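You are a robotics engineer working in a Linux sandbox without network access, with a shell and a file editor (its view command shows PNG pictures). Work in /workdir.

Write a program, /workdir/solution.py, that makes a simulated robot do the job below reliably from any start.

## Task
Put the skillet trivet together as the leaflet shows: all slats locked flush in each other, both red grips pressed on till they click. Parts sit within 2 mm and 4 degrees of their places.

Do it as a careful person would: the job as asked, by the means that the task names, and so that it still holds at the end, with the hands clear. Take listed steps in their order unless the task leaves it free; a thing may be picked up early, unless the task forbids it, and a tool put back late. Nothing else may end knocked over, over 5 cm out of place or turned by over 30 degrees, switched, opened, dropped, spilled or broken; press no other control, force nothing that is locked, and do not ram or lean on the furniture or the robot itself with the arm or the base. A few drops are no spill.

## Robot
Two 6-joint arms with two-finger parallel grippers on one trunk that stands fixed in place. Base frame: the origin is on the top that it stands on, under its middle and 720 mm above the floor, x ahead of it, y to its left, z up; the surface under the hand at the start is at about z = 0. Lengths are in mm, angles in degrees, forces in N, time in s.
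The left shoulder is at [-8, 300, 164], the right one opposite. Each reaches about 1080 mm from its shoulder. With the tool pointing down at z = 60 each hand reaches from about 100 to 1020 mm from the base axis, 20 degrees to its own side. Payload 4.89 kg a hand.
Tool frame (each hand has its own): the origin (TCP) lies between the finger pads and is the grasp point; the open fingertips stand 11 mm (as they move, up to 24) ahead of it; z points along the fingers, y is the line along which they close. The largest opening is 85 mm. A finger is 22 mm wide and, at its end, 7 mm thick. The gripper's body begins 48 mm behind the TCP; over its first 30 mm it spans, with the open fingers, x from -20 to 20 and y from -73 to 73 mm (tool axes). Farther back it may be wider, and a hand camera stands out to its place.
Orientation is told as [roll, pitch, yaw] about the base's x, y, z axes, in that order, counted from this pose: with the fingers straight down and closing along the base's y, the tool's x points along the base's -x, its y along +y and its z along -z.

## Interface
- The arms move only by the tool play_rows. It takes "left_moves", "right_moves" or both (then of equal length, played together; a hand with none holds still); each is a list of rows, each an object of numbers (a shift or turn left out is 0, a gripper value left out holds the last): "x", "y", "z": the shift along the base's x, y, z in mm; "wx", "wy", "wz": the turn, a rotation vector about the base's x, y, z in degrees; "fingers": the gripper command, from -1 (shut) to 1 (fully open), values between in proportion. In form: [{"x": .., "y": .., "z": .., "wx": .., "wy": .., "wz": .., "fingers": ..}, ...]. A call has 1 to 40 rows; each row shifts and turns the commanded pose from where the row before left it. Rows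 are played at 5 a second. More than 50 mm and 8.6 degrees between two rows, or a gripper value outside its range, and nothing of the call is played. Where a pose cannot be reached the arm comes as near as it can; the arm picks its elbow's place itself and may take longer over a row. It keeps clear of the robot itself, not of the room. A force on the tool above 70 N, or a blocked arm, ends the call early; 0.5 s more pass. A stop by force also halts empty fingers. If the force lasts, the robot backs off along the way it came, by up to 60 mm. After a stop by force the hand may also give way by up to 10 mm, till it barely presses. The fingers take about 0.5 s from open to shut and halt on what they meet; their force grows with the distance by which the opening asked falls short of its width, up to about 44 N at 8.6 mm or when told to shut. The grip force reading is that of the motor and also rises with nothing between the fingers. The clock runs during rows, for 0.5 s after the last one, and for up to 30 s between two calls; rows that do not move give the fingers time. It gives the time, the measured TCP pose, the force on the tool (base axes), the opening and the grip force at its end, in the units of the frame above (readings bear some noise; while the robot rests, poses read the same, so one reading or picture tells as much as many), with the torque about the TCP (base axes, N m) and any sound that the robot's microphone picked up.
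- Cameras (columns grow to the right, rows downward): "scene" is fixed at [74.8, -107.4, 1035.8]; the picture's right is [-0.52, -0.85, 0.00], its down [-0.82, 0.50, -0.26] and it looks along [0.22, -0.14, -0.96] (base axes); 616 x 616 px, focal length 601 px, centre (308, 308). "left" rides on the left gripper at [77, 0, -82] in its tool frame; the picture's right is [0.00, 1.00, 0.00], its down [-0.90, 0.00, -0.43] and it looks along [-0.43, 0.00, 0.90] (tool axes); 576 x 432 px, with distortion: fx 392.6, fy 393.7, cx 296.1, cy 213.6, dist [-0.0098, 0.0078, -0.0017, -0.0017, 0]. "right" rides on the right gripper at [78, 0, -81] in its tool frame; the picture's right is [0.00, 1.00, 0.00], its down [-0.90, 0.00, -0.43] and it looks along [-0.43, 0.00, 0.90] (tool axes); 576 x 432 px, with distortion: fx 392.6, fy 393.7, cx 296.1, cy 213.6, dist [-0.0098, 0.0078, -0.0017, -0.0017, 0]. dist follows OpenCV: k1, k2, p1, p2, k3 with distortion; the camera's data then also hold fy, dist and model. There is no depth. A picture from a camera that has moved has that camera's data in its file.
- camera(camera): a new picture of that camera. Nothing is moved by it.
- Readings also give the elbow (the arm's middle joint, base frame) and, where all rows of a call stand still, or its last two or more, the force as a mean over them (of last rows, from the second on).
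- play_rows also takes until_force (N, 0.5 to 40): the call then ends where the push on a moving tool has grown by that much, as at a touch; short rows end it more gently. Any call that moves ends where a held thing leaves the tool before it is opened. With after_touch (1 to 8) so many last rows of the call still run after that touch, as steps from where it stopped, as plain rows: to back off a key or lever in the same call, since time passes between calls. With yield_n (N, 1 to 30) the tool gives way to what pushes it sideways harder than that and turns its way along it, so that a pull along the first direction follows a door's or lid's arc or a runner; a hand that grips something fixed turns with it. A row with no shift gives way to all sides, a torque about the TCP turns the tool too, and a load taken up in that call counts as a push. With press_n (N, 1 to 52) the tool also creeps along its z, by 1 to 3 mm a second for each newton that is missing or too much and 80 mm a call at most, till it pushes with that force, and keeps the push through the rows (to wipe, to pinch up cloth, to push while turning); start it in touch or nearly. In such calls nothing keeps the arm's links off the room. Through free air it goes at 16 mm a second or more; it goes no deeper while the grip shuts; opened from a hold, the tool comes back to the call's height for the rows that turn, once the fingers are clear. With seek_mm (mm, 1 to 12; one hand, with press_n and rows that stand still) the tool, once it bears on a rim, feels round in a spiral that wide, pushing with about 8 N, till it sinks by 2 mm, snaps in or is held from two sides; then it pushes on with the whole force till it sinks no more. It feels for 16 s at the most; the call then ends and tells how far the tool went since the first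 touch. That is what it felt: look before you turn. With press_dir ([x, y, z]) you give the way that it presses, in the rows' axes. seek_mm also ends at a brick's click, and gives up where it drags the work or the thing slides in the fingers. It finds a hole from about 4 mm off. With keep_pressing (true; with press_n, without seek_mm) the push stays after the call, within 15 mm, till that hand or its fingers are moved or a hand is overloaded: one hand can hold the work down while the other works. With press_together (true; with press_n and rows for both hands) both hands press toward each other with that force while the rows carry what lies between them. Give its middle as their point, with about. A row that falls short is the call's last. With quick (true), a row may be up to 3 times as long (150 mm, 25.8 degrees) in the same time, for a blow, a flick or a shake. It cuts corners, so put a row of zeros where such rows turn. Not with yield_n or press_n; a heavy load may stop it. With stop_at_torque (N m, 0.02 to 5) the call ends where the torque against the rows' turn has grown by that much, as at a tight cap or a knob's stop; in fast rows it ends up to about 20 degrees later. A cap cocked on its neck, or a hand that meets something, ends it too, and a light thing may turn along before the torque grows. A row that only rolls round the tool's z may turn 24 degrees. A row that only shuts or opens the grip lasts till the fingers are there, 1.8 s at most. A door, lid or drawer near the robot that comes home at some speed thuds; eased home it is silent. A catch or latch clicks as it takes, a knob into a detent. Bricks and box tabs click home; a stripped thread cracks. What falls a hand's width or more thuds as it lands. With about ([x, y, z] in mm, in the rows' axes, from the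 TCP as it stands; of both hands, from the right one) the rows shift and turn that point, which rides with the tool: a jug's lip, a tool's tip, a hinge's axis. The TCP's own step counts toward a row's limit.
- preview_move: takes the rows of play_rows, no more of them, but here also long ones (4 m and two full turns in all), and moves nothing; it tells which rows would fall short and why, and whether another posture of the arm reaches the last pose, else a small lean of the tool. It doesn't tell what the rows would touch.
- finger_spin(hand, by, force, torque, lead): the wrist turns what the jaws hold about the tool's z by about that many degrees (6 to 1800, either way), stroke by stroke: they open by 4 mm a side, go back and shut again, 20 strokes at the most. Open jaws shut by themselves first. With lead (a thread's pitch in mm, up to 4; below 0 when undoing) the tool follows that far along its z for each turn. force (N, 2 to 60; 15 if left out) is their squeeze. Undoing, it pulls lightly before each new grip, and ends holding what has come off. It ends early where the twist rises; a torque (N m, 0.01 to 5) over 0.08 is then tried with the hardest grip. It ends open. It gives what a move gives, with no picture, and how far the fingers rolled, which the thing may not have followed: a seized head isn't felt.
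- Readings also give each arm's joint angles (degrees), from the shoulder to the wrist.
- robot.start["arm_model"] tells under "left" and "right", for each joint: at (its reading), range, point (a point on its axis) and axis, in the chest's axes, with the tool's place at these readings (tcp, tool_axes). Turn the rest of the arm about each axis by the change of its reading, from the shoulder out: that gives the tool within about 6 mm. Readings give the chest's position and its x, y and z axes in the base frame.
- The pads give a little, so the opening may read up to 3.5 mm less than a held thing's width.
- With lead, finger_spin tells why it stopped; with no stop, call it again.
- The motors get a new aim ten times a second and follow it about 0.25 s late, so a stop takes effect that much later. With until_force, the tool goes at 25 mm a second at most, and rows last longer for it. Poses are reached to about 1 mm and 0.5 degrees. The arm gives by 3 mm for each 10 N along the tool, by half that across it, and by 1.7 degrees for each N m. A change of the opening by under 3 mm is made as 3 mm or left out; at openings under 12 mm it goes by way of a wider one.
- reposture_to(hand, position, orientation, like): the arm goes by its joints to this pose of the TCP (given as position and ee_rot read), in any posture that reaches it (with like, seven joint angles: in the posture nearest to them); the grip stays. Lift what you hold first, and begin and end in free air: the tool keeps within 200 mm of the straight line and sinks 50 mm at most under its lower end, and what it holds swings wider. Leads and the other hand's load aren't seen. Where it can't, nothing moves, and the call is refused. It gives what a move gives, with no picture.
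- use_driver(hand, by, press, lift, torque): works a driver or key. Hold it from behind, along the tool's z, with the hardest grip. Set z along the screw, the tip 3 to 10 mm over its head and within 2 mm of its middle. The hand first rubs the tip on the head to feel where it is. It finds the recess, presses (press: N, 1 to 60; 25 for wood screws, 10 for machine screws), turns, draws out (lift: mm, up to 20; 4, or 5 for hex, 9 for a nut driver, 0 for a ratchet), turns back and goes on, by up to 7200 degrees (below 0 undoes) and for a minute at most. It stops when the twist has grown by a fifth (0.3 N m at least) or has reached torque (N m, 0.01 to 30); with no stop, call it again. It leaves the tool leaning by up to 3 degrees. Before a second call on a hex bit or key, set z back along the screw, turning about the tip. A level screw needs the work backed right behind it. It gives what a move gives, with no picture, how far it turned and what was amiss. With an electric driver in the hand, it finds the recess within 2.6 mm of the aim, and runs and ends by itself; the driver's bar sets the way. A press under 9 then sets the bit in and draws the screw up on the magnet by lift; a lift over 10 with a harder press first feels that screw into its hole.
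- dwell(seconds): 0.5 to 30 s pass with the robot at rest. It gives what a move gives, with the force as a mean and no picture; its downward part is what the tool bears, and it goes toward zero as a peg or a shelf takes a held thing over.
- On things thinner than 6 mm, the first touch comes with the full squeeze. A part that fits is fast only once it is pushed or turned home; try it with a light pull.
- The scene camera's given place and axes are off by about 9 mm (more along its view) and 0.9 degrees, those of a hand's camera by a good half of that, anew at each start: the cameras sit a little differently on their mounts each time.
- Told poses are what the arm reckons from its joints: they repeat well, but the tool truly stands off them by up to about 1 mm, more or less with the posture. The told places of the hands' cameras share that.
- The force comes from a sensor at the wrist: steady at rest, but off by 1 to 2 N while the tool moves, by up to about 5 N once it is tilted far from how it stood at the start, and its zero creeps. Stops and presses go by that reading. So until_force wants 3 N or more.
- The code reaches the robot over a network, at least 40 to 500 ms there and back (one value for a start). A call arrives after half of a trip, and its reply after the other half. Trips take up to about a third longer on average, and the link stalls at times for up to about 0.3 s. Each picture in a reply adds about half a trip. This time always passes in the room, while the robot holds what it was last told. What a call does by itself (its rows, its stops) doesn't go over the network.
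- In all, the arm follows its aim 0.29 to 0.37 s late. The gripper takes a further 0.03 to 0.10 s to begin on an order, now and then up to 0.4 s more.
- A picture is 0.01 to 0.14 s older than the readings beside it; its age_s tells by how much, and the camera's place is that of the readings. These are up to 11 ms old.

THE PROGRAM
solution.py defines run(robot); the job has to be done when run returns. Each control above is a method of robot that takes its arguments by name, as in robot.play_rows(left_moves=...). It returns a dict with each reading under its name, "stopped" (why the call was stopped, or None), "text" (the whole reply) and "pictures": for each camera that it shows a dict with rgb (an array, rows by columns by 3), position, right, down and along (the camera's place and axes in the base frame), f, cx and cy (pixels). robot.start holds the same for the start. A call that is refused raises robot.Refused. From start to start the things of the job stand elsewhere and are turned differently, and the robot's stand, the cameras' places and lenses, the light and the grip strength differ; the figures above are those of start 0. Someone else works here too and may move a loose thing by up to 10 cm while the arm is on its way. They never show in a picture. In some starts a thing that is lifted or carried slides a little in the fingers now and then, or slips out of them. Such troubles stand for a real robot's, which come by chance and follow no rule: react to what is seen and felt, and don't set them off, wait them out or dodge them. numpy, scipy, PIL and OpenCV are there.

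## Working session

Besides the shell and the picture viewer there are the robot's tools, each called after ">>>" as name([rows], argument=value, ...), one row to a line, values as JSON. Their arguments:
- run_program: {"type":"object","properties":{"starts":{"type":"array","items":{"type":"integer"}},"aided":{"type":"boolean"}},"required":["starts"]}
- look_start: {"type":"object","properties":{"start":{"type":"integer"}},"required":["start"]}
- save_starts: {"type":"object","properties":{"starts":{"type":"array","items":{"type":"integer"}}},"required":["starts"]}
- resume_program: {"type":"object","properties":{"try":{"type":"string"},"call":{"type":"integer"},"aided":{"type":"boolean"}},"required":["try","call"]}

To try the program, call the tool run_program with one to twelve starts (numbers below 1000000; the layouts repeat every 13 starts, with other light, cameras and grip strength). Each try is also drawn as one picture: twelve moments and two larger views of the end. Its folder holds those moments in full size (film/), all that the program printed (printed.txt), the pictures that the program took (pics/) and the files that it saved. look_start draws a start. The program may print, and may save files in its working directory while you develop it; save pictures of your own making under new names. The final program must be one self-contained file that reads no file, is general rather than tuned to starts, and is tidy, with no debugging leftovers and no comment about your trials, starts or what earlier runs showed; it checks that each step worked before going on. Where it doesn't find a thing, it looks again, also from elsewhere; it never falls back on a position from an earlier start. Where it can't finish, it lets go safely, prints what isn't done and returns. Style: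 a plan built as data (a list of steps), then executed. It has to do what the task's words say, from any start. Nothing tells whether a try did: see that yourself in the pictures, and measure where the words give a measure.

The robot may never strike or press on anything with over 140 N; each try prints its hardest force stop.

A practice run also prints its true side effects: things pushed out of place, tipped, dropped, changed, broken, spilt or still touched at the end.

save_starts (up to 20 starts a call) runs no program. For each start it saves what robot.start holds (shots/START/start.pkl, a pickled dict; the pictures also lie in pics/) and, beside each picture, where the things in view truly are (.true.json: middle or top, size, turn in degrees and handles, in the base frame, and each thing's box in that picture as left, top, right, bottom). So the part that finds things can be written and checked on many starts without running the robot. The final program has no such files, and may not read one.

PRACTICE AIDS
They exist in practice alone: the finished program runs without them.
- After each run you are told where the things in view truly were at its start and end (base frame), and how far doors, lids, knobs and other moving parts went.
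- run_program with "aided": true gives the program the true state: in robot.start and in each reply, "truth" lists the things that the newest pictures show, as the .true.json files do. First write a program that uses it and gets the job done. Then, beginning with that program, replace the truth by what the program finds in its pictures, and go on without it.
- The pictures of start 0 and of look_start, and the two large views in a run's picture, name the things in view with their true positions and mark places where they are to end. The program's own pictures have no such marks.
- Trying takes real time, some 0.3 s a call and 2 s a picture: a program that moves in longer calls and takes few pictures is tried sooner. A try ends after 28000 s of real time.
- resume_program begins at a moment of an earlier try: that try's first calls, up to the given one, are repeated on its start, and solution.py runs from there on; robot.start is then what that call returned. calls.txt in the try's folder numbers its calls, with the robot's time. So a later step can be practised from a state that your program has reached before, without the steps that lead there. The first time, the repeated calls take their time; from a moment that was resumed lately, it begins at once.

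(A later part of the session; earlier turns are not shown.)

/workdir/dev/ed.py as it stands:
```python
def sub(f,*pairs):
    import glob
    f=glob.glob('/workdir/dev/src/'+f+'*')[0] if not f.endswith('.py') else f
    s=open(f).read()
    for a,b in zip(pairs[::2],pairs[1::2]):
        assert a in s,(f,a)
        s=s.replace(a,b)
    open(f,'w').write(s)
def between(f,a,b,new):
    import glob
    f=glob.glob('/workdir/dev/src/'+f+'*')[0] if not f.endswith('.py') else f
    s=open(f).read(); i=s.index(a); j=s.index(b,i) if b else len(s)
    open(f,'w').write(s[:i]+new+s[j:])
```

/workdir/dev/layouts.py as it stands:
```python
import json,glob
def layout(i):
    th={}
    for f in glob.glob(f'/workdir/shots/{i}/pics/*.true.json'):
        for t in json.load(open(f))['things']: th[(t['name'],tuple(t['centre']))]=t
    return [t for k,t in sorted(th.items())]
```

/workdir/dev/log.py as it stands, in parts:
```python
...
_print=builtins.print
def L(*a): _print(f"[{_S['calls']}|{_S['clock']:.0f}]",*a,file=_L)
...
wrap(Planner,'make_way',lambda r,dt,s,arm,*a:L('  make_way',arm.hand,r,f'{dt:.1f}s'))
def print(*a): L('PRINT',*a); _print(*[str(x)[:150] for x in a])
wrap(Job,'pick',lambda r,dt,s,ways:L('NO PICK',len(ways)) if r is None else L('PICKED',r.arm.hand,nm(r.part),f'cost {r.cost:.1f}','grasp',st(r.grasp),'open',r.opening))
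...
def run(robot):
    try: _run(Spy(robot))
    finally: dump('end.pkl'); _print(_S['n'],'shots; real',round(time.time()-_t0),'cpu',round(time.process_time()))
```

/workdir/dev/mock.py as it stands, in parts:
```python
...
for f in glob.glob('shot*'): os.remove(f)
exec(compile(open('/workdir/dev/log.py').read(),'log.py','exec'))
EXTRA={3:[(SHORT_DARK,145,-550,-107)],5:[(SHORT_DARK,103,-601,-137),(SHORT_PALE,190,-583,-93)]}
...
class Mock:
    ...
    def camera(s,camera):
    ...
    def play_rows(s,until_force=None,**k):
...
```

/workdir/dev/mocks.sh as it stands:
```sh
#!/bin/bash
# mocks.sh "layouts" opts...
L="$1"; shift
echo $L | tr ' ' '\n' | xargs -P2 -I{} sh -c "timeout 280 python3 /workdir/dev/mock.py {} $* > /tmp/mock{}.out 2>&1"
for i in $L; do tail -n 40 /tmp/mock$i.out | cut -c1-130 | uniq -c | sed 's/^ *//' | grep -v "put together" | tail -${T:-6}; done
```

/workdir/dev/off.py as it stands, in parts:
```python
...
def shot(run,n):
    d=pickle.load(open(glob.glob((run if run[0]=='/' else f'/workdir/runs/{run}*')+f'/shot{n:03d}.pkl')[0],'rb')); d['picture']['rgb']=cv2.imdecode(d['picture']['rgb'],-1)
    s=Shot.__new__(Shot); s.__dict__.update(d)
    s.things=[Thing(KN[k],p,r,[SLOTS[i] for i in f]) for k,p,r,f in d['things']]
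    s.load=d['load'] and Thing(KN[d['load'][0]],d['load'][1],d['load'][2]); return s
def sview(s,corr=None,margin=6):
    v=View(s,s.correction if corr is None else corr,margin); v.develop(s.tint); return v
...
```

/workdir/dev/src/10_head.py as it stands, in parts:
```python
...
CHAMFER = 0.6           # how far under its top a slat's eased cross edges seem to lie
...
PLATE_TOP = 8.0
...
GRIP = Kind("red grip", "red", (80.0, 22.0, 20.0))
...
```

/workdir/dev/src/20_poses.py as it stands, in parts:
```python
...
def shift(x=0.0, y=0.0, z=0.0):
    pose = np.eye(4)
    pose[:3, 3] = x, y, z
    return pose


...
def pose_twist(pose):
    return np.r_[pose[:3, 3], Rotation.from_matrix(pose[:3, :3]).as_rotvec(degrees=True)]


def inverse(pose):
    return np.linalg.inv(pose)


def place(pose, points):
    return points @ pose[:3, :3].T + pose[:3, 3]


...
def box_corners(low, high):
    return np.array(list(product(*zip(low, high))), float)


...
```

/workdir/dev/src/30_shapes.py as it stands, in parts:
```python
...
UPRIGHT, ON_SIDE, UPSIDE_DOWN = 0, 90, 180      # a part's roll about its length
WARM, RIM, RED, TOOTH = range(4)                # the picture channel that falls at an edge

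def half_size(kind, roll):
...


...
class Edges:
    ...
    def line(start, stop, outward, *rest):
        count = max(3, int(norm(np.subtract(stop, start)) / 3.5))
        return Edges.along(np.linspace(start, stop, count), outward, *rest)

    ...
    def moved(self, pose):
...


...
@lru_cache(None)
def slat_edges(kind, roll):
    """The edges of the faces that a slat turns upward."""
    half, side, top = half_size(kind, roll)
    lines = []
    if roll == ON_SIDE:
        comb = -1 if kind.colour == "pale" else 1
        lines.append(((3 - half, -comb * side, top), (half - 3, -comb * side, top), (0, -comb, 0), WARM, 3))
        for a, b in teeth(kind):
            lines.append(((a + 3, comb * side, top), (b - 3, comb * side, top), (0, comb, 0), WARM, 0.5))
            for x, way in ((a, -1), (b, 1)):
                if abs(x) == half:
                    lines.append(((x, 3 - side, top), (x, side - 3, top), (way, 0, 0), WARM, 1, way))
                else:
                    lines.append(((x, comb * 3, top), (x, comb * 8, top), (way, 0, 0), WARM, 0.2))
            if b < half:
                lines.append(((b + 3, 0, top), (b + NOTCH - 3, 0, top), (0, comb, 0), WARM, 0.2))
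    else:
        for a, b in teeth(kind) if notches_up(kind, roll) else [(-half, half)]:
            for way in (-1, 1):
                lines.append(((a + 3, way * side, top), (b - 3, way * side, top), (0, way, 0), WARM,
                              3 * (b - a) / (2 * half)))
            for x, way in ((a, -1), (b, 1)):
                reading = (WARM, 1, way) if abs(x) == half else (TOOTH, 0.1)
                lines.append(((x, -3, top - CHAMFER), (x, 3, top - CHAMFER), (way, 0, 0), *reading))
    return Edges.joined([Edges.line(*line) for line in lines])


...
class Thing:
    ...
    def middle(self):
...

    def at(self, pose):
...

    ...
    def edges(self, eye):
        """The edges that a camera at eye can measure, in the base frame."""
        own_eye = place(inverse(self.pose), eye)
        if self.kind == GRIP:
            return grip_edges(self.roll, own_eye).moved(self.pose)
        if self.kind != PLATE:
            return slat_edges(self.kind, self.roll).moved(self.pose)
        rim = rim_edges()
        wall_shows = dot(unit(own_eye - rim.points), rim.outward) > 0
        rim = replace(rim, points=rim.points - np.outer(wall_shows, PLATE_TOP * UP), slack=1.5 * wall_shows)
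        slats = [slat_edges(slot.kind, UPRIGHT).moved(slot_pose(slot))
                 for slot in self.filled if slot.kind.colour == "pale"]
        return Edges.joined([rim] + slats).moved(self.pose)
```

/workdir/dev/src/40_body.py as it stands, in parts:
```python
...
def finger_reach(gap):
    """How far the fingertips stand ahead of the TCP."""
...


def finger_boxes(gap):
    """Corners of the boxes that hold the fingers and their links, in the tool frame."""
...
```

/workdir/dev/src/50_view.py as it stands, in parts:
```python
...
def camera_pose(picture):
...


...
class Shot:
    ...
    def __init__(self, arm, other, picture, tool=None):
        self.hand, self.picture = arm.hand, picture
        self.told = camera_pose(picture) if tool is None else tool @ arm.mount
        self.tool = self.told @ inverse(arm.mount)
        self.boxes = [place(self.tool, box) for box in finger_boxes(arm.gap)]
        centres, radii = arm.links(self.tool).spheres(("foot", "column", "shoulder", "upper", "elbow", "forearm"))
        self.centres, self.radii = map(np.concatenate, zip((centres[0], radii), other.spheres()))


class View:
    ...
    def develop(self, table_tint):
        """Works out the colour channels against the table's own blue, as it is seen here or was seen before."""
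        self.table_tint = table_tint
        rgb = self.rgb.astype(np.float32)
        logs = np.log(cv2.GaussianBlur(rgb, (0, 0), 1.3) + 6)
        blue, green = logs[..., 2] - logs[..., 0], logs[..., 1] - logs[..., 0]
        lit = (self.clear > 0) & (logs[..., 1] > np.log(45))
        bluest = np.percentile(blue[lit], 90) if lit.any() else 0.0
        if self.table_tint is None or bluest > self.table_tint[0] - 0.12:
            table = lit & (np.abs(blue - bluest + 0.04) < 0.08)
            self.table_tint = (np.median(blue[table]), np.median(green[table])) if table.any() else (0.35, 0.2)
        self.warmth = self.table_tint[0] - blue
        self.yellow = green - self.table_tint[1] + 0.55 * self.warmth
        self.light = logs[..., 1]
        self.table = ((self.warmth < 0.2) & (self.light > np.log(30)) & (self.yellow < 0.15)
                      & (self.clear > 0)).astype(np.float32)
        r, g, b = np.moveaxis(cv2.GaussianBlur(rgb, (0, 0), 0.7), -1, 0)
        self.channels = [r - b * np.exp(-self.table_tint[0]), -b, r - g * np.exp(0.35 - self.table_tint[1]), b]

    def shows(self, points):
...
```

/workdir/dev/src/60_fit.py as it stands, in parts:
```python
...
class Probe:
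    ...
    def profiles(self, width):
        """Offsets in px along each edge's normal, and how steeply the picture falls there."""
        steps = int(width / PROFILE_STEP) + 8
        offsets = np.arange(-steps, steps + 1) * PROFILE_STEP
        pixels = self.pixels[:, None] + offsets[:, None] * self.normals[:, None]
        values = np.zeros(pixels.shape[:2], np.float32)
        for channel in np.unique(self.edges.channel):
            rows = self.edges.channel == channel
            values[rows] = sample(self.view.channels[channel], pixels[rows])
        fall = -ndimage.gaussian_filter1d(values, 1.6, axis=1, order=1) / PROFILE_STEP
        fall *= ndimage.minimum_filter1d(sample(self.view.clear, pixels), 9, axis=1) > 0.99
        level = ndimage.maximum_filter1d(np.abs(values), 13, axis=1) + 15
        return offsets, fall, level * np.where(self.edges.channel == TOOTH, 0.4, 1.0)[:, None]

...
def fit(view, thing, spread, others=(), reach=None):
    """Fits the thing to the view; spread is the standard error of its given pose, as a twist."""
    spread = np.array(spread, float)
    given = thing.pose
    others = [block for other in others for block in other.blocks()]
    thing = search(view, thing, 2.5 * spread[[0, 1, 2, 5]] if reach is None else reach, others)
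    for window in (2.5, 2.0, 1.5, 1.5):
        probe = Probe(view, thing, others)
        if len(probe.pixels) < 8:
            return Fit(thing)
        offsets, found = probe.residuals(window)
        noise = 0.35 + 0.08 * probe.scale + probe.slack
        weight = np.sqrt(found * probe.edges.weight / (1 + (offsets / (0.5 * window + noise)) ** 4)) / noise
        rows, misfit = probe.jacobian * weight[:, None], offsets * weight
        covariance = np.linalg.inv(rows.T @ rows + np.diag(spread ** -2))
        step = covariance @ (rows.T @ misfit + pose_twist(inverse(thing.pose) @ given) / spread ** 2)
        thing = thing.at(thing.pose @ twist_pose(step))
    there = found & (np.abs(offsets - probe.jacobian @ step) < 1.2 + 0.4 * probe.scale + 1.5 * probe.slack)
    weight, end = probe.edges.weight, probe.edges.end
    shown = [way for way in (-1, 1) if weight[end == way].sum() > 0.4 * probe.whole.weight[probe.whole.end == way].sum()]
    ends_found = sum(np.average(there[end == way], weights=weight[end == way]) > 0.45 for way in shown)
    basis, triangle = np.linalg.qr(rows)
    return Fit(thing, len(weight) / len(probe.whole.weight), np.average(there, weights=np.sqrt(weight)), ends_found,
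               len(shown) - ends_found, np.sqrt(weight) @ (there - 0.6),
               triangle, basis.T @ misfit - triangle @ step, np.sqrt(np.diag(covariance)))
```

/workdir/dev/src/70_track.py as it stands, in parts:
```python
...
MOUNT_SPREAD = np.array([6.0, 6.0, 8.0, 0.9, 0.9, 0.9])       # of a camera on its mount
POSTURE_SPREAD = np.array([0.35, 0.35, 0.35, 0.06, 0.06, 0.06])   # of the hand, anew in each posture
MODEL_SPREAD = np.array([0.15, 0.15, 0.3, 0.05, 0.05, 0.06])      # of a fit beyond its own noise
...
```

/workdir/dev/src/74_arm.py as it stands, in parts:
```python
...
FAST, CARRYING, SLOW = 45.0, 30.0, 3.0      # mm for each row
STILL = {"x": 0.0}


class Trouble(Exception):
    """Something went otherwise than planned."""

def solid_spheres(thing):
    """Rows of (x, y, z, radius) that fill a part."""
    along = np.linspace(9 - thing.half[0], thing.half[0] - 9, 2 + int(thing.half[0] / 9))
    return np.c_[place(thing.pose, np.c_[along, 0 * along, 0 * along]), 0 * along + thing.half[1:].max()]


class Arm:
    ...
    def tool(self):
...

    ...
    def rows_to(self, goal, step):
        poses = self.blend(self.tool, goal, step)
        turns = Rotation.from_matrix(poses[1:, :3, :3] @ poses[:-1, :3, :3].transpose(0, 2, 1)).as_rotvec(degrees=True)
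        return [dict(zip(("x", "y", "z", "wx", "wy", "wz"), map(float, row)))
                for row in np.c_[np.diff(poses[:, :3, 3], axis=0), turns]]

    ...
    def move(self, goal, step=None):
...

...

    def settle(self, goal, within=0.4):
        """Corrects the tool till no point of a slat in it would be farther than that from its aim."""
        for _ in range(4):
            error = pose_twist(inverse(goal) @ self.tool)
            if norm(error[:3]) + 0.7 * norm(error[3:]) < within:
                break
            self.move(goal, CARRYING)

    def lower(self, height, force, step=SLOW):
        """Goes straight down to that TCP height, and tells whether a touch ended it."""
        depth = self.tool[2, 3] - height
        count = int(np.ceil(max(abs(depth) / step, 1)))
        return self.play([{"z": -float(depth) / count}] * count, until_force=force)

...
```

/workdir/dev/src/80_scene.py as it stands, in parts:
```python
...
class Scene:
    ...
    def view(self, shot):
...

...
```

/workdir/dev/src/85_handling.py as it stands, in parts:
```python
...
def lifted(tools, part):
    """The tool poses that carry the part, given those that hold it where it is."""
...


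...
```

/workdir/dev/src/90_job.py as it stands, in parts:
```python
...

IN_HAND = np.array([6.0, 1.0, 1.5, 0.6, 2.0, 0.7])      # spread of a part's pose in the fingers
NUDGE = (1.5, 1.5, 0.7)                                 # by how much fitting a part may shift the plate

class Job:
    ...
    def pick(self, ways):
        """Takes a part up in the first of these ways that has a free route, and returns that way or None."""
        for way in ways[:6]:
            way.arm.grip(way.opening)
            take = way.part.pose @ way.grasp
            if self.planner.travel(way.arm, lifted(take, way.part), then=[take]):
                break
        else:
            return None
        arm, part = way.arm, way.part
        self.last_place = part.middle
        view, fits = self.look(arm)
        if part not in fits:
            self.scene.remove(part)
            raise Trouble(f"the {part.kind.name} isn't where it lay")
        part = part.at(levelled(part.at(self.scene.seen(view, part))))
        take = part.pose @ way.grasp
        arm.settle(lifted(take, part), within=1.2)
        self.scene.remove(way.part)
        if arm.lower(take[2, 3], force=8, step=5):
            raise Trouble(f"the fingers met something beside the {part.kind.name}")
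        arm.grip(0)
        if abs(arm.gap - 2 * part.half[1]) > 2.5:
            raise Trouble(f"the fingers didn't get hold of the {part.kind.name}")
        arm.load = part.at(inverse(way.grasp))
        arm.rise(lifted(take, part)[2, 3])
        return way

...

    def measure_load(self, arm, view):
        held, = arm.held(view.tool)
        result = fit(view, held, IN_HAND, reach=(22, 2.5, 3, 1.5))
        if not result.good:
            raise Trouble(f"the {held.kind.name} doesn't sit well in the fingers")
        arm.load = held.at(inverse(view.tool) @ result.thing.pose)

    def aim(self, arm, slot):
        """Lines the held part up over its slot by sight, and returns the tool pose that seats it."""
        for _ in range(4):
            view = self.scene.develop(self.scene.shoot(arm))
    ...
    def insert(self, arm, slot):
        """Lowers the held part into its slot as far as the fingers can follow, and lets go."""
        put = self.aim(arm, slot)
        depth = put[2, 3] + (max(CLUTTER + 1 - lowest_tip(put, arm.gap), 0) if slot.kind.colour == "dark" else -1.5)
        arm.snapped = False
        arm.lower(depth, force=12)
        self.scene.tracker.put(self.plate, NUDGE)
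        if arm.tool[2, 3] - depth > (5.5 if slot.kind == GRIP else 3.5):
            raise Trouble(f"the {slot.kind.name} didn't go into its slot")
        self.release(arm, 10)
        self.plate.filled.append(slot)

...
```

View /tmp/a.png

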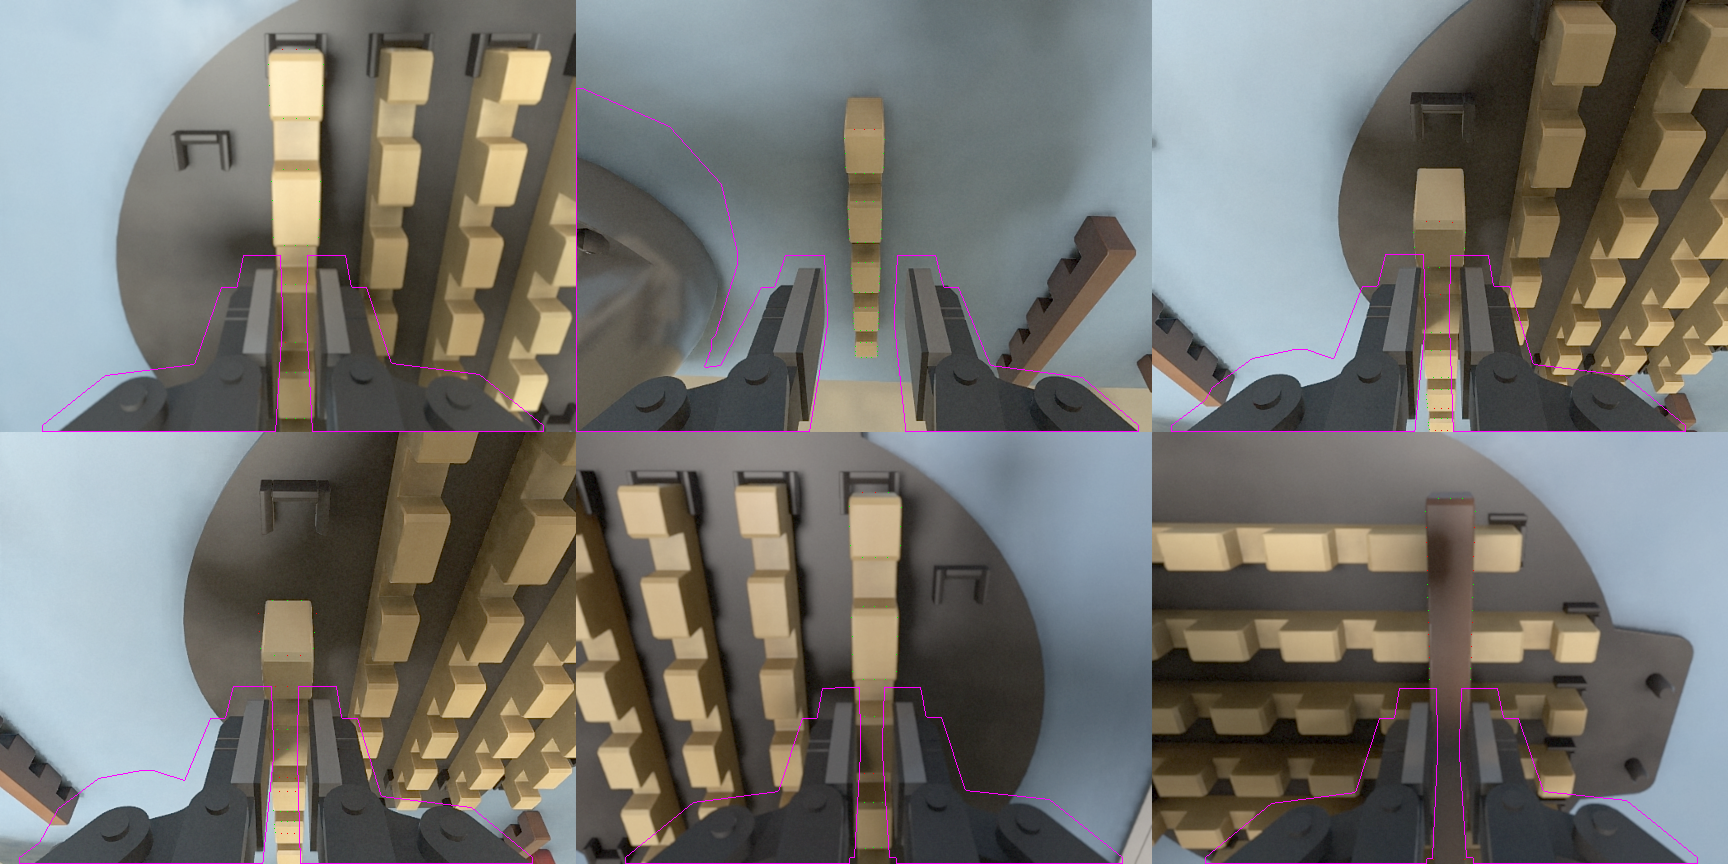

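```bash
cd /workdir && cat > solution.py <<'E'
import numpy as np
from scipy.spatial.transform import Rotation as R
K=("x","y","z","wx","wy","wz")
def run(robot):
    rng=np.random.default_rng(0); f=open('log.txt','w')
    def play(rows):
        r=robot.play_rows(right_moves=[dict(zip(K,map(float,a))) for a in rows]); return np.r_[r['right_position'],r['right_ee_rot']]
    Z=np.zeros(6); p=play([Z,Z]); home=p.copy()
    for name,kick,stills in (('plain',Z,1),('k3',np.r_[3,3,3,1.3,1.3,1.3],1),('k5',np.r_[5,5,5,2.4,2.4,2.4],1),('k3s',np.r_[3,3,3,1.3,1.3,1.3],2)):
        E=[]
        for i in range(8):
            goal=home+rng.normal(size=6)*[.8,.8,.8,.3,.3,.3]
            rows=[kick]+[Z]*(stills-1)+[goal-p-kick]+[Z]
            p=play(rows); E.append(p-goal); print(name,(p-goal).round(2),file=f)
        print(name,np.std(E,0).round(2),np.mean(E,0).round(2))
E
```

```text
(no output)
```

>>> run_program(starts=[4,7], aided=true)

```text
start 4: the program ran to its end; ended at 56 s after 33 calls; force stops 0; side effects: none; picture: runs/011_start4/film.png
truly, at the start (base frame, mm): trivet plate middle [267.0, -60.0, 10.0], turned -90.0 degrees; short pale slat middle [151.0, 193.0, 11.0], turned -66.0 degrees; short dark slat middle [272.0, -317.0, 11.0], turned -91.0 degrees; long pale slat middle [227.0, -343.0, 11.0], turned -85.0 degrees; long dark slat middle [29.0, 190.0, 11.0], turned 129.0 degrees; long pale slat middle [286.0, 271.0, 11.0], turned -87.0 degrees; long dark slat middle [190.0, -354.0, 11.0], turned -90.0 degrees; long pale slat middle [319.0, -358.0, 11.0], turned -93.0 degrees; long dark slat middle [319.0, 234.0, 11.0], turned -90.0 degrees; long pale slat middle [362.0, 234.0, 11.0], turned -90.0 degrees; long dark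 slat middle [363.0, -372.0, 11.0], turned -93.0 degrees; short pale slat middle [52.0, -170.0, 11.0], turned 28.0 degrees; short dark slat middle [231.0, 281.0, 11.0], turned -85.0 degrees; trivet grip middle [493.0, 292.0, 10.0], turned 26.0 degrees; trivet grip middle [450.0, -322.0, 10.0], turned 156.0 degrees; leaflet middle [559.0, -6.0, 133.0], turned -90.0 degrees
truly, at the end (base frame, mm): trivet plate middle [267.0, -60.0, 10.0], turned -90.0 degrees; short pale slat middle [151.0, 193.0, 11.0], turned -66.0 degrees; short dark slat middle [272.0, -317.0, 11.0], turned -91.0 degrees; long pale slat middle [227.0, -343.0, 11.0], turned -85.0 degrees; long dark slat middle [29.0, 190.0, 11.0], turned 129.0 degrees; long pale slat middle [286.0, 271.0, 11.0], turned -87.0 degrees; long dark slat middle [190.0, -354.0, 11.0], turned -90.0 degrees; long pale slat middle [319.0, -358.0, 11.0], turned -93.0 degrees; long dark slat middle [319.0, 234.0, 11.0], turned -90.0 degrees; long pale slat middle [362.0, 234.0, 11.0], turned -90.0 degrees; long dark slat middle [363.0, -372.0, 11.0], turned -93.0 degrees; short pale slat middle [52.0, -170.0, 11.0], turned 28.0 degrees; short dark slat middle [231.0, 281.0, 11.0], turned -85.0 degrees; trivet grip middle [493.0, 292.0, 10.0], turned 26.0 degrees; trivet grip middle [450.0, -322.0, 10.0], turned 156.0 degrees; leaflet middle [559.0, -6.0, 133.0], turned -90.0 degrees
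plain [0.46 0.48 0.35 0.15 0.21 0.12] [-0.07 -0.02 -0.02  0.03  0.    0.03]
k3 [0.43 0.27 0.39 0.14 0.2  0.18] [ 0.14  0.07  0.04 -0.01 -0.02 -0.02]
k5 [0.25 0.33 0.26 0.15 0.19 0.21] [-0.04 -0.01 -0.02 -0.01  0.02 -0.  ]
k3s [0.36 0.42 0.4  0.19 0.1  0.24] [-0.    0.06  0.04  0.01  0.02 -0.01]

start 7: the program ran to its end; ended at 52 s after 33 calls; force stops 0; side effects: none; picture: runs/011_start7/film.png
truly, at the start (base frame, mm): trivet plate middle [312.0, -115.0, 10.0], turned -91.0 degrees; short pale slat middle [230.0, 166.0, 11.0], turned 103.0 degrees; short dark slat middle [312.0, -444.0, 11.0], turned -89.0 degrees; long pale slat middle [256.0, -408.0, 11.0], turned 96.0 degrees; long dark slat middle [170.0, 204.0, 11.0], turned -90.0 degrees; long pale slat middle [318.0, 227.0, 11.0], turned -91.0 degrees; long pale slat middle [371.0, -425.0, 11.0], turned -96.0 degrees; long dark slat middle [360.0, 191.0, 11.0], turned -91.0 degrees; long pale slat middle [412.0, 184.0, 11.0], turned -90.0 degrees; long dark slat middle [412.0, -404.0, 11.0], turned -90.0 degrees; short pale slat middle [209.0, -396.0, 11.0], turned -86.0 degrees; short dark slat middle [107.0, 14.0, 11.0], turned 96.0 degrees; trivet grip middle [455.0, 111.0, 10.0], turned 176.0 degrees; trivet grip middle [455.0, -428.0, 10.0], turned 176.0 degrees; leaflet middle [604.0, -94.0, 133.0], turned -95.0 degrees; pillar middle [427.0, 370.0, 75.0], turned -90.0 degrees
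truly, at the end (base frame, mm): trivet plate middle [312.0, -115.0, 10.0], turned -91.0 degrees; short pale slat middle [230.0, 166.0, 11.0], turned 103.0 degrees; short dark slat middle [312.0, -444.0, 11.0], turned -89.0 degrees; long pale slat middle [256.0, -408.0, 11.0], turned 96.0 degrees; long dark slat middle [170.0, 204.0, 11.0], turned -90.0 degrees; long pale slat middle [318.0, 227.0, 11.0], turned -91.0 degrees; long pale slat middle [371.0, -425.0, 11.0], turned -96.0 degrees; long dark slat middle [360.0, 191.0, 11.0], turned -91.0 degrees; long pale slat middle [412.0, 184.0, 11.0], turned -90.0 degrees; long dark slat middle [412.0, -404.0, 11.0], turned -90.0 degrees; short pale slat middle [209.0, -396.0, 11.0], turned -86.0 degrees; short dark slat middle [107.0, 14.0, 11.0], turned 96.0 degrees; trivet grip middle [455.0, 111.0, 10.0], turned 176.0 degrees; trivet grip middle [455.0, -428.0, 10.0], turned 176.0 degrees; leaflet middle [604.0, -94.0, 133.0], turned -95.0 degrees; pillar middle [427.0, 370.0, 75.0], turned -90.0 degrees
plain [0.26 0.53 0.36 0.2  0.23 0.16] [ 0.   -0.03 -0.08  0.04 -0.02  0.02]
k3 [0.28 0.42 0.42 0.19 0.21 0.24] [ 0.06  0.02  0.11 -0.05  0.01 -0.01]
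k5 [0.34 0.33 0.29 0.2  0.14 0.12] [-0.04  0.04 -0.02  0.04  0.02 -0.  ]
k3s [0.29 0.28 0.26 0.21 0.18 0.14] [ 0.01 -0.06 -0.01 -0.04 -0.    0.02]
```

```bash
cd /workdir && cat runs/011_start4/log.txt | cut -c1-60 | pr -2 -t -w 130
```

```text
plain [-0.1   0.11 -0.51 -0.03	0.16 -0.11]			 k5 [-0.03 -0.23 -0.23 -0.08  0.15 -0.1 ]
plain [-0.14  0.34  0.56 -0.12 -0.31 -0.01]			 k5 [-0.07 -0.04 -0.1  -0.02  0.11  0.21]
plain [ 0.06 -0.42  0.1	  0.22	0.16  0.09]			 k5 [ 0.2  -0.11  0.47	0.17  0.02  0.04]
plain [-0.03  0.47  0.1	  0.09	0.2  -0.11]			 k5 [-0.56 -0.29 -0.14 -0.02 -0.35 -0.35]
plain [-0.52 -0.78 -0.31 -0.22 -0.36 -0.07]			 k5 [0.07 0.72 0.24 0.13 0.34 0.33]
plain [ 0.91  0.67  0.33 -0.06	0.04  0.09]			 k5 [-0.26 -0.31 -0.45 -0.29 -0.09  0.02]
plain [-0.78 -0.5  -0.43  0.15 -0.02  0.25]			 k5 [ 0.31 -0.16  0.01 -0.11 -0.12  0.05]
plain [ 0.02 -0.03 -0.01  0.19	0.16  0.11]			 k5 [-0.01  0.32  0.03	0.17  0.09 -0.21]
k3 [ 0.66  0.15	 0.61 -0.14 -0.2  -0.3 ]			 k3s [-0.16 -0.01  0.12 -0.17  0.04  0.28]
k3 [-0.37  0.08 -0.44 -0.11  0.26  0.2 ]			 k3s [ 0.53  0.53  0.48	 0.35 -0.2  -0.05]
k3 [ 0.85 -0.06 -0.29 -0.05 -0.3  -0.22]			 k3s [-0.14 -0.52  0.05 -0.28  0.05 -0.01]
k3 [-0.07 -0.46	 0.19  0.26  0.18 -0.01]			 k3s [-0.08  0.09 -0.65	 0.01  0.17 -0.15]
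k3 [-0.1   0.29 -0.36 -0.2   0.1   0.02]			 k3s [-0.52 -0.03  0.65 -0.11  0.03 -0.11]
k3 [-0.44  0.2	 0.65 -0.01 -0.09  0.13]			 k3s [ 0.11 -0.18 -0.42	 0.19 -0.02  0.37]
k3 [ 0.22  0.5	-0.06  0.01  0.13 -0.21]			 k3s [ 0.56 -0.27  0.01	 0.06  0.13 -0.46]
k3 [ 0.33 -0.16	 0.05  0.12 -0.27  0.19]			 k3s [-0.32  0.89  0.12	 0.04 -0.02  0.09]
```

```bash
cd /workdir; cat > /tmp/e.py <<'E'
exec(open('/workdir/dev/ed.py').read())
sub('50','''        self.told = camera_pose(picture) if tool is None else tool @ arm.mount
        self.tool = self.told @ inverse(arm.mount)
''','''        self.tool = arm.tool if tool is None else tool
        self.told = self.tool @ arm.mount
''','''        self.channels = [r - b * np.exp(-self.table_tint[0]), -b, r - g * np.exp(0.35 - self.table_tint[1]), b]
''','''        warm = r - b * np.exp(-self.table_tint[0])
        self.channels = [warm, -b, r - g * np.exp(0.35 - self.table_tint[1]), b, warm]
''')
sub('70','0.06, 0.06, 0.06])   #','0.07, 0.07, 0.07])   #')
sub('30','''WARM, RIM, RED, TOOTH = range(4)                # the picture channel that falls at an edge''',
'''WARM, RIM, RED, TOOTH, CONTRAST = range(5)      # the picture channel that falls at an edge; the last may also rise''',
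'count = max(3, int(','count = max(4, int(',
'''def slat_edges(kind, roll):
    """The edges of the faces that a slat turns upward."""
    half, side, top = half_size(kind, roll)
    lines = []
''','''def slat_edges(kind, roll, facing=0):
    """The edges of the faces that a slat turns upward, and the foot of the end (-1 or 1) that faces the camera."""
    half, side, top = half_size(kind, roll)
    lines = [((facing * half, -3, CHAMFER - top), (facing * half, 3, CHAMFER - top), (facing, 0, 0), WARM, 1, facing, 0.5)
             ] if facing else []
''','''reading = (WARM, 1, way) if abs(x) == half else (TOOTH, 0.1)''','''reading = (WARM, 1, way, 0.3) if abs(x) == half else (TOOTH, 0.1)''',
'''            return slat_edges(self.kind, self.roll).moved(self.pose)
''','''            facing = int(np.sign(own_eye[0])) if abs(own_eye[0]) > self.half[0] + 0.08 * own_eye[2] else 0
            edges = slat_edges(self.kind, self.roll, facing).moved(self.pose)
            among_pale = self.kind.colour == "dark" and self.middle[2] > self.half[2] + PLATE_TOP / 2
            return replace(edges, channel=np.full_like(edges.channel, CONTRAST)) if among_pale else edges
''')
sub('60','''        fall *= ndimage.minimum_filter1d''','''        fall = np.where(self.edges.channel[:, None] == CONTRAST, np.abs(fall), fall)
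        fall *= ndimage.minimum_filter1d''','weights=weight[end == way]) > 0.45','weights=weight[end == way]) > 0.35')
between('74','    def settle','    def lower','''    def settle(self, goal):
        """Brings the tool as near to goal as the motors' finest steps allow."""
        for _ in range(4):
            error = step_between(self.tool, goal)
            steps = np.rint(0.9 * error / FINEST_STEP)
            if not steps.any():
                break
            if np.abs(steps).max() > 8:
                self.move(goal, CARRYING)
            else:
                self.play([as_row(steps * FINEST_STEP), STILL])

''')
between('74','        turns = Rotation.from_matrix(poses[1:','    def play','''        return [as_row(step_between(before, after)) for before, after in zip(poses, poses[1:])]

''')
sub('74','''STILL = {"x": 0.0}
''','''FINEST_STEP = np.array([1.1, 1.1, 1.1, 0.5, 0.5, 0.5])
STILL = {"x": 0.0}
''','''def solid_spheres''','''def step_between(before, after):
    """The shift and the rotation vector, in the base's axes, from one pose to another."""
    return np.r_[(after - before)[:3, 3], pose_twist(after @ inverse(before))[3:]]


def as_row(step):
    return dict(zip(("x", "y", "z", "wx", "wy", "wz"), map(float, step)))


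def solid_spheres''')
sub('90','''IN_HAND = np.array([6.0, 1.0, 1.5, 0.6, 2.0, 0.7])      # spread of a part's pose in the fingers
''','''GRIPPED = np.array([1.5, 1.0, 0.3, 0.3, 0.3, 0.3])      # spread of a part's pose in the fingers
SLID = np.array([8.0, 1.0, 3.0, 0.3, 4.0, 0.3])         # the same after it has slid
''','arm.settle(lifted(take, part), within=1.2)','arm.settle(lifted(take, part))',
'''        arm.load = part.at(inverse(way.grasp))
''','''        off = (inverse(take) @ arm.tool)[:3, 3] * (1, 0, 1)
        arm.load = part.at(shift(*-off) @ inverse(way.grasp))
''')
between('90','    def measure_load','    def aim','''    def measure_load(self, arm, view):
        """Finds out from the view whether and how the part has slid in the fingers."""
        held, = arm.held(view.tool)
        still, slid = fit(view, held, GRIPPED, reach=(3, 2, 0.5, 0.5)), fit(view, held, SLID, reach=(22, 2, 5, 0.5))
        result = still if still.good and still.support > slid.support - 0.1 else slid
        if not result.good:
            raise Trouble(f"the {held.kind.name} doesn't sit well in the fingers")
        arm.load = held.at(inverse(view.tool) @ result.thing.pose)

''')
E
python3 /tmp/e.py; cat > /tmp/t.py <<'E'
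exec(open('/workdir/dev/off.py').read())
for run in ('010_start7','010_start4'):
  for n in range(22,52):
    s=shot(run,n)
    if not s.load: continue
    v=sview(s); held=s.load.at(v.tool@s.load.pose); o=''
    for sp,re in ((GRIPPED,(3,2,.5,.5)),(SLID,(22,2,5,.5))):
        r=fit(v,held,sp,reach=re); o+=f' | {r.in_view:.2f} {r.support:.2f} {r.ends_found}{r.ends_missing} {pose_twist(inverse(held.pose)@r.thing.pose).round(1)}'
    print(n,s.load.kind.name[:7],o)
E
OMP_NUM_THREADS=1 python3 /tmp/t.py; ls /tmp/t4.py
```

```text
23 long pa  | 0.42 0.91 10 [-0.1 -0.6  0.   0.  -0.  -0.1] | 0.42 0.91 10 [-0.1 -0.6  0.1  0.   0.  -0.1]
26 long pa  | 0.42 0.97 10 [-0.1 -1.   0.   0.  -0.  -0.1] | 0.42 0.91 10 [ 0.1 -1.   0.2  0.  -0.5 -0.1]
29 long pa  | 0.41 0.70 10 [-0.7 -1.   0.1  0.  -0.1 -0.1] | 0.41 0.82 10 [-0.6 -1.   1.4  0.  -0.1 -0.1]
30 long pa  | 0.41 0.85 10 [-0.4 -0.3  0.   0.   0.  -0. ] | 0.41 0.98 10 [-0.2 -0.2 -1.9  0.  -0.2 -0.1]
33 long pa  | 0.42 0.98 10 [ 0.5 -0.5 -0.   0.   0.  -0.1] | 0.42 0.92 10 [ 0.5 -0.5 -0.   0.   0.4 -0.1]
34 long pa  | 0.42 0.98 10 [ 0.5 -0.5 -0.   0.   0.  -0.1] | 0.42 0.94 10 [ 0.5 -0.5 -0.   0.   0.3 -0.1]
35 long pa  | 0.42 0.91 10 [ 0.4 -0.5 -0.1  0.   0.  -0.1] | 0.42 0.91 10 [ 0.5 -0.5  0.   0.   0.4 -0.1]
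36 long pa  | 0.42 0.98 10 [ 0.6 -0.5 -0.   0.   0.  -0.1] | 0.42 0.92 10 [ 0.6 -0.5  0.1  0.   0.3 -0.1]
39 short p  | 0.59 0.87 10 [-0.8  0.7 -0.1 -0.  -0.  -0. ] | 0.59 0.99 10 [-0.7  0.7 -1.2 -0.   0.5 -0. ]
40 short p  | 0.59 0.82 10 [ 0.   0.  -0.   0.  -0.1  0. ] | 0.59 0.87 10 [ 0.5  0.  -0.5  0.  -1.6  0. ]
45 short p  | 0.65 0.68 11 [ 1.4  1.   0.1 -0.   0.  -0.1] | 0.64 0.67 11 [ 2.   1.  -0.2 -0.  -0.1 -0.1]
46 short p  | 0.65 0.66 11 [ 1.4  1.   0.1 -0.   0.  -0.1] | 0.64 0.65 11 [ 2.   0.9 -0.1 -0.  -0.  -0.1]
47 short p  | 0.67 0.55 20 [ 0.1  0.1 -0.  -0.  -0.  -0. ] | 0.62 0.61 11 [15.   0.3  3.1 -0.  -0.7  0. ]
48 short p  | 0.67 0.54 20 [ 0.1  0.1 -0.  -0.  -0.  -0. ] | 0.62 0.63 11 [15.   0.3  3.  -0.  -0.7  0. ]
49 short p  | 0.67 0.55 20 [ 0.1  0.1 -0.  -0.  -0.  -0. ] | 0.63 0.64 11 [15.1  0.3  2.9 -0.  -0.8  0. ]
50 short p  | 0.65 0.50 20 [ 0.1  0.  -0.  -0.  -0.  -0. ] | 0.63 0.65 11 [15.2  0.3  2.8 -0.  -0.8  0. ]
51 short p  | 0.65 0.50 20 [ 0.1  0.  -0.  -0.  -0.  -0. ] | 0.63 0.64 11 [15.2  0.3  2.9 -0.  -0.8 -0. ]
24 long pa  | 0.40 0.92 10 [ 1.1  0.6  0.  -0.   0.  -0.1] | 0.40 0.92 10 [-0.3  0.6  1.2 -0.   0.1 -0.1]
27 long pa  | 0.41 0.89 10 [-0.8 -0.9  0.   0.   0.  -0.1] | 0.41 0.89 10 [-0.9 -0.9  0.2  0.   0.3 -0.1]
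30 long pa  | 0.45 0.89 10 [-0.6 -0.8 -0.   0.   0.  -0.1] | 0.45 0.94 10 [-0.9 -0.8 -0.3  0.  -0.1 -0.1]
33 long pa  | 0.40 0.84 10 [-0.6 -0.7 -0.1  0.  -0.  -0.1] | 0.41 0.89 10 [ 0.5 -0.7  0.7  0.   0.2 -0.1]
34 long pa  | 0.41 0.83 10 [-0.5 -0.  -0.   0.   0.   0. ] | 0.41 0.95 10 [-0.5 -0.   0.3  0.   1.   0. ]
35 long pa  | 0.41 0.83 10 [-0.6 -0.  -0.   0.   0.   0. ] | 0.41 0.89 10 [-1.3 -0.  -0.4  0.   1.   0. ]
38 short p  | 0.57 0.94 10 [-1.5 -0.9 -0.1  0.  -0.1  0. ] | 0.57 0.92 10 [-1.7 -0.9 -0.3  0.  -0.5  0. ]
41 short p  | 0.56 0.83 10 [-0.7 -0.6  0.1  0.   0.   0. ] | 0.56 0.81 10 [-0.5 -0.6  1.   0.  -0.1  0. ]
44 long da  | 0.27 0.90 10 [ 1.   0.3  0.  -0.   0.  -0.1] | 0.27 0.90 10 [ 1.1  0.3  0.2 -0.  -0.  -0.1]
45 long da  | 0.27 0.87 10 [ 1.   0.3  0.  -0.   0.  -0.1] | 0.27 0.87 10 [ 1.1  0.3  0.2 -0.  -0.1 -0. ]
46 long da  | 0.27 0.87 10 [ 1.   0.3  0.  -0.   0.  -0.1] | 0.27 0.87 10 [ 1.   0.3  0.1 -0.   0.  -0.1]
47 long da  | 0.27 0.87 10 [ 1.   0.4  0.  -0.   0.  -0. ] | 0.27 0.87 10 [ 1.1  0.3  0.2 -0.  -0.1 -0. ]
48 long da  | 0.27 0.85 10 [ 1.   0.3  0.  -0.   0.  -0.1] | 0.27 0.85 10 [ 1.1  0.3  0.2 -0.   0.  -0.1]
49 long da  | 0.27 0.85 10 [ 1.   0.3  0.  -0.   0.  -0.1] | 0.27 0.85 10 [ 1.   0.3  0.2 -0.   0.2 -0. ]
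50 long da  | 0.27 0.90 10 [ 1.   0.4  0.  -0.   0.  -0.1] | 0.27 0.87 10 [ 1.   0.3  0.2 -0.   0.1 -0.1]
51 long da  | 0.27 0.87 10 [ 1.   0.3  0.  -0.   0.  -0. ] | 0.27 0.87 10 [ 1.1  0.3  0.2 -0.   0.1 -0.1]
/tmp/t4.py
```

```bash
cd /workdir && cat > /tmp/e.py <<'E'
exec(open('/workdir/dev/ed.py').read())
sub('50','''        self.boxes = [place(self.tool, box) for box in finger_boxes(arm.gap)]
''','''        between = box_corners((-16, -arm.gap, -90), (11, arm.gap, finger_reach(arm.gap))) * (1, 0.5, 1)
        self.boxes = [place(self.tool, box) for box in finger_boxes(arm.gap) + [between] * (arm.load is not None)]
''')
sub('90','''        result = still if still.good and still.support > slid.support - 0.1 else slid
        if not result.good:
''','''        result = still if still.ends_found and still.support > slid.support - 0.15 else slid
        if not result.ends_found or result.support < 0.5:
''','(5.5 if slot.kind == GRIP else 3.5)','(6.5 if slot.kind == GRIP else 5.0)')
sub('/workdir/dev/log.py',"def print(*a): L('PRINT',*a); _print(*[str(x)[:150] for x in a])","_P=[]\ndef print(*a): L('PRINT',*a); _P.append(' '.join(map(str,a))[:110])",
"_print(_S['n'],'shots;","_print(len(_P)-1,'troubles;',_P[-2:],_S['n'],'shots;")
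E
python3 /tmp/e.py; T=3 dev/mocks.sh "0 1 2 3 4 5"
```

```text
1 10 troubles; ['seat part 13, a red grip: no arm can bring a red grip to its place', 'Not done: seat part 13, a red grip; seat part
1 RESULT 0 seated 12 clock 540 moved 0
1 RESULT 1 seated 14 clock 564 moved 0
1 8 troubles; ['seat part 10, a long dark slat: no arm can bring a long dark slat to its place', 'Not done: seat part 10, a long dar
1 RESULT 2 seated 9 clock 361 moved 0
1 8 troubles; ['seat part 6, a short pale slat: no arm can bring a short pale slat to its place', 'Not done: seat part 6, a short pa
1 RESULT 3 seated 5 clock 218 moved 0
1 RESULT 4 seated 14 clock 597 moved 0
```

```bash
cd /workdir && T=3 dev/mocks.sh "6 7 8 9 10 11 12"
```

```text
Still running in the background as job /tmp/bash_jobs.1000/d10e1810cbfe (pid 3353).
```

```bash
cd /workdir && tail -3 /tmp/mock5.out; for i in 0 2 3 5; do echo == $i; grep -E "PRINT|NO PICK|STAGING|make_way .* False|route.*None" /tmp/mock$i/log.txt | cut -c1-170 | cut -d']' -f2- | uniq -c | head -14; done
```

```text
== 0
      1  NO PICK 0
      1  STAGING sps(69.5,-559.4,11.0)@-3.1 [('right', 46, 'sps(438.6,-25.4,11.0)@-88.8'), ('right', 48, 'sps(181.9,-12.0,11.0)@-115.5')] 3.9s
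      1  PRINT seat part 8, a long dark slat: the long dark slat isn't where it lay
      1  NO PICK 0
      1  STAGING lds(221.2,-624.3,11.0)@97.0 [('right', 31, 'lds(439.4,-558.7,11.0)@-86.2'), ('right', 31, 'lds(422.0,-558.2,11.0)@91.7')] 2.4s
      1  PRINT seat part 8, a long dark slat: the long dark slat isn't where it lay
      1  NO PICK 0
      1  STAGING lds(78.5,-157.4,11.0)@-100.0 [('left', 33, 'lds(307.7,-28.4,11.0)@-121.5'), ('left', 33, 'lds(389.2,-42.6,11.0)@18.2')] 1.8s
      1    route right [126.0, -45.8, 620.0, 0.0, 0.0, -8.1] None True 0.2s
      1    route right [126.0, -45.8, 620.0, 0.0, 0.0, 51.9] None True 0.4s
      1    route right [126.0, -45.8, 620.0, 0.0, 0.0, 111.9] None True 0.4s
      1    route right [60.0, -40.0, 620.0, 0.0, 0.0, 1.9] None True 0.2s
      1    make_way right False 1.5s
      1    route left [66.9, -222.9, 68.7, -0.0, 15.0, -100.0] None True 0.5s
== 2
      1    route right [232.1, -481.8, 340.0, 0.0, 0.0, -95.2] None False 0.1s
      1    route right [238.2, -484.5, 340.0, 0.0, 0.0, -50.1] None False 0.1s
      1  NO PICK 0
      1  STAGING lds(192.4,-431.7,11.0)@99.0 [] 7.2s
      1  NO PICK 0
      1  PRINT seat part 10, a long dark slat: no arm can bring a long dark slat to its place
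      1  NO PICK 0
      1  STAGING lds(192.4,-431.7,11.0)@99.0 [] 7.0s
      1  NO PICK 0
      1  PRINT seat part 10, a long dark slat: no arm can bring a long dark slat to its place
      1  NO PICK 0
      1  STAGING lds(192.4,-431.7,11.0)@99.0 [] 7.1s
      1  NO PICK 0
      1  PRINT seat part 10, a long dark slat: no arm can bring a long dark slat to its place
== 3
      1  NO PICK 0
      1  STAGING sps(90.4,-672.5,11.0)@-4.0 [] 8.3s
      1  NO PICK 0
      1  PRINT seat part 6, a short pale slat: no arm can bring a short pale slat to its place
      1  NO PICK 0
      1  STAGING sps(90.4,-672.5,11.0)@-4.0 [] 8.3s
      1  NO PICK 0
      1  PRINT seat part 6, a short pale slat: no arm can bring a short pale slat to its place
      1  NO PICK 0
      1  STAGING sps(90.4,-672.5,11.0)@-4.0 [] 8.7s
      1  NO PICK 0
      1  PRINT seat part 6, a short pale slat: no arm can bring a short pale slat to its place
      1  NO PICK 0
      1  STAGING sps(90.4,-672.5,11.0)@-4.0 [] 8.1s
== 5
      1    route left [233.8, 485.5, 340.0, 0.0, 0.0, 118.1] None False 0.2s
      1    make_way right False 0.5s
      1    make_way right False 0.1s
      1    route left [-9.2, -422.2, 340.0, -0.0, 24.0, 31.8] None True 0.2s
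      1    make_way right False 0.5s
      1    make_way right False 0.1s
      1    route left [20.7, -409.2, 340.0, 0.0, 24.0, 22.1] None True 0.2s
      1    make_way right False 0.5s
      1    route right [162.5, -138.0, 620.0, 0.0, 0.0, -17.4] None True 0.1s
      1    route right [162.5, -138.0, 620.0, 0.0, 0.0, 42.6] None True 0.1s
      1    route right [162.5, -138.0, 620.0, 0.0, 0.0, 102.6] None True 0.2s
      1    make_way right False 0.5s
      1    route left [59.9, -395.4, 340.0, -0.0, 24.0, 24.6] None True 0.2s
      1  NO PICK 0
```

```bash
cd /workdir && cat /tmp/bash_jobs.1000/d10e1810cbfe/stdout; for i in 5 6 7 8 9 10 11 12; do echo == $i; grep -E "PRINT|STAGING" /tmp/mock$i/log.txt | cut -c1-130 | cut -d']' -f2- | sort | uniq -c | head -7; done
```

```text
1 8 troubles; ['seat part 9, a long dark slat: no arm can bring a long dark slat to its place', 'Not done: seat part 9, a long dark 
1 RESULT 8 seated 8 clock 398 moved 0
1 8 troubles; ['seat part 6, a short pale slat: no arm can bring a short pale slat to its place', 'Not done: seat part 6, a short pa
1 RESULT 10 seated 5 clock 275 moved 0
1 8 troubles; ['seat part 6, a short pale slat: no arm can bring a short pale slat to its place', 'Not done: seat part 6, a short pa
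1 RESULT 11 seated 5 clock 263 moved 0
1 RESULT 12 seated 14 clock 543 moved 0
== 5
      6  PRINT seat part 10, a long dark slat: no long dark slat is to be seen
      5  PRINT seat part 12, a short dark slat: no arm can bring a short dark slat to its place
      1  STAGING lds(511.7,-649.7,11.0)@21.0 [('right', 38, 'lds(398.8,-637.8,11.0)@17.6'), ('right', 42, 'lds(640.7,-557.3,11.0)
      1  STAGING sds(103.3,-600.8,11.0)@43.0 [] 6.5s
      1  STAGING sds(103.3,-600.8,11.0)@43.0 [] 6.7s
      1  STAGING sds(103.3,-600.8,11.0)@43.0 [] 7.7s
      1  STAGING sds(103.3,-600.8,11.0)@43.0 [] 7.9s
== 6
      5  PRINT seat part 10, a long dark slat: no long dark slat is to be seen
      6  PRINT seat part 12, a short dark slat: no arm can bring a short dark slat to its place
      1  STAGING lps(250.0,-612.7,11.0)@104.0 [('right', 24, 'lps(428.1,61.3,11.0)@-81.5'), ('right', 25, 'lps(438.7,-10.6,11.0)@
      1  STAGING sds(53.2,-570.9,11.0)@32.0 [] 7.1s
      1  STAGING sds(53.2,-570.9,11.0)@32.0 [] 7.4s
      1  STAGING sds(53.2,-570.9,11.0)@32.0 [] 7.5s
      1  STAGING sds(53.2,-570.9,11.0)@32.0 [] 8.2s
== 7
      6  PRINT seat part 10, a long dark slat: no long dark slat is to be seen
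== 8
      1  PRINT Not done: seat part 9, a long dark slat; seat part 10, a long dark slat; seat part 11, a short dark slat; seat par
      7  PRINT seat part 9, a long dark slat: no arm can bring a long dark slat to its place
      1  PRINT seat part 9, a long dark slat: the long dark slat isn't where it lay
      1  STAGING lds(552.5,-531.8,11.0)@-22.0 [] 7.8s
      1  STAGING lds(552.5,-531.8,11.0)@-22.0 [] 8.0s
      1  STAGING lds(552.5,-531.8,11.0)@-22.0 [] 8.2s
      1  STAGING lds(552.5,-531.8,11.0)@-22.0 [] 8.5s
== 9
      6  PRINT seat part 6, a short pale slat: no arm can bring a short pale slat to its place
      1  PRINT seat part 9, a long dark slat: the long dark slat isn't where it lay
      1  STAGING sps(273.8,-617.9,11.0)@-100.9 [('right', 23, 'sps(318.3,-629.1,11.0)@79.0'), ('right', 29, 'sps(285.5,-648.1,11.
      1  STAGING sps(273.8,-617.9,11.0)@-100.9 [('right', 23, 'sps(320.4,-633.2,11.0)@-96.5'), ('right', 25, 'sps(314.8,-614.1,11
      1  STAGING sps(273.8,-617.9,11.0)@-100.9 [('right', 28, 'sps(297.3,-643.9,11.0)@-129.1'), ('right', 31, 'sps(273.6,-624.4,1
      1  STAGING sps(273.8,-617.9,11.0)@-100.9 [('right', 29, 'sps(278.7,-685.3,11.0)@31.8'), ('right', 30, 'sps(272.9,-640.1,11.
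      1  STAGING sps(273.8,-617.9,11.0)@-100.9 [('right', 29, 'sps(288.3,-634.5,11.0)@40.8'), ('right', 33, 'sps(258.4,-611.1,11.
== 10
      1  PRINT Not done: seat part 6, a short pale slat; seat part 7, a long dark slat; seat part 8, a long dark slat; seat part 
      8  PRINT seat part 6, a short pale slat: no arm can bring a short pale slat to its place
      1  STAGING sps(199.4,-444.9,11.0)@90.2 [] 10.0s
      1  STAGING sps(199.4,-444.9,11.0)@90.2 [] 10.7s
      1  STAGING sps(199.4,-444.9,11.0)@90.2 [] 11.4s
      1  STAGING sps(199.4,-444.9,11.0)@90.2 [] 8.0s
      1  STAGING sps(199.4,-444.9,11.0)@90.2 [] 8.3s
== 11
      1  PRINT Not done: seat part 6, a short pale slat; seat part 7, a long dark slat; seat part 8, a long dark slat; seat part 
      8  PRINT seat part 6, a short pale slat: no arm can bring a short pale slat to its place
      1  STAGING sps(199.4,-428.8,11.0)@-85.0 [] 10.0s
      1  STAGING sps(199.4,-428.8,11.0)@-85.0 [] 11.0s
      1  STAGING sps(199.4,-428.8,11.0)@-85.0 [] 8.5s
      1  STAGING sps(199.4,-428.8,11.0)@-85.0 [] 8.9s
      1  STAGING sps(199.4,-428.8,11.0)@-85.0 [] 9.5s
== 12
      1  PRINT The trivet is put together.
```

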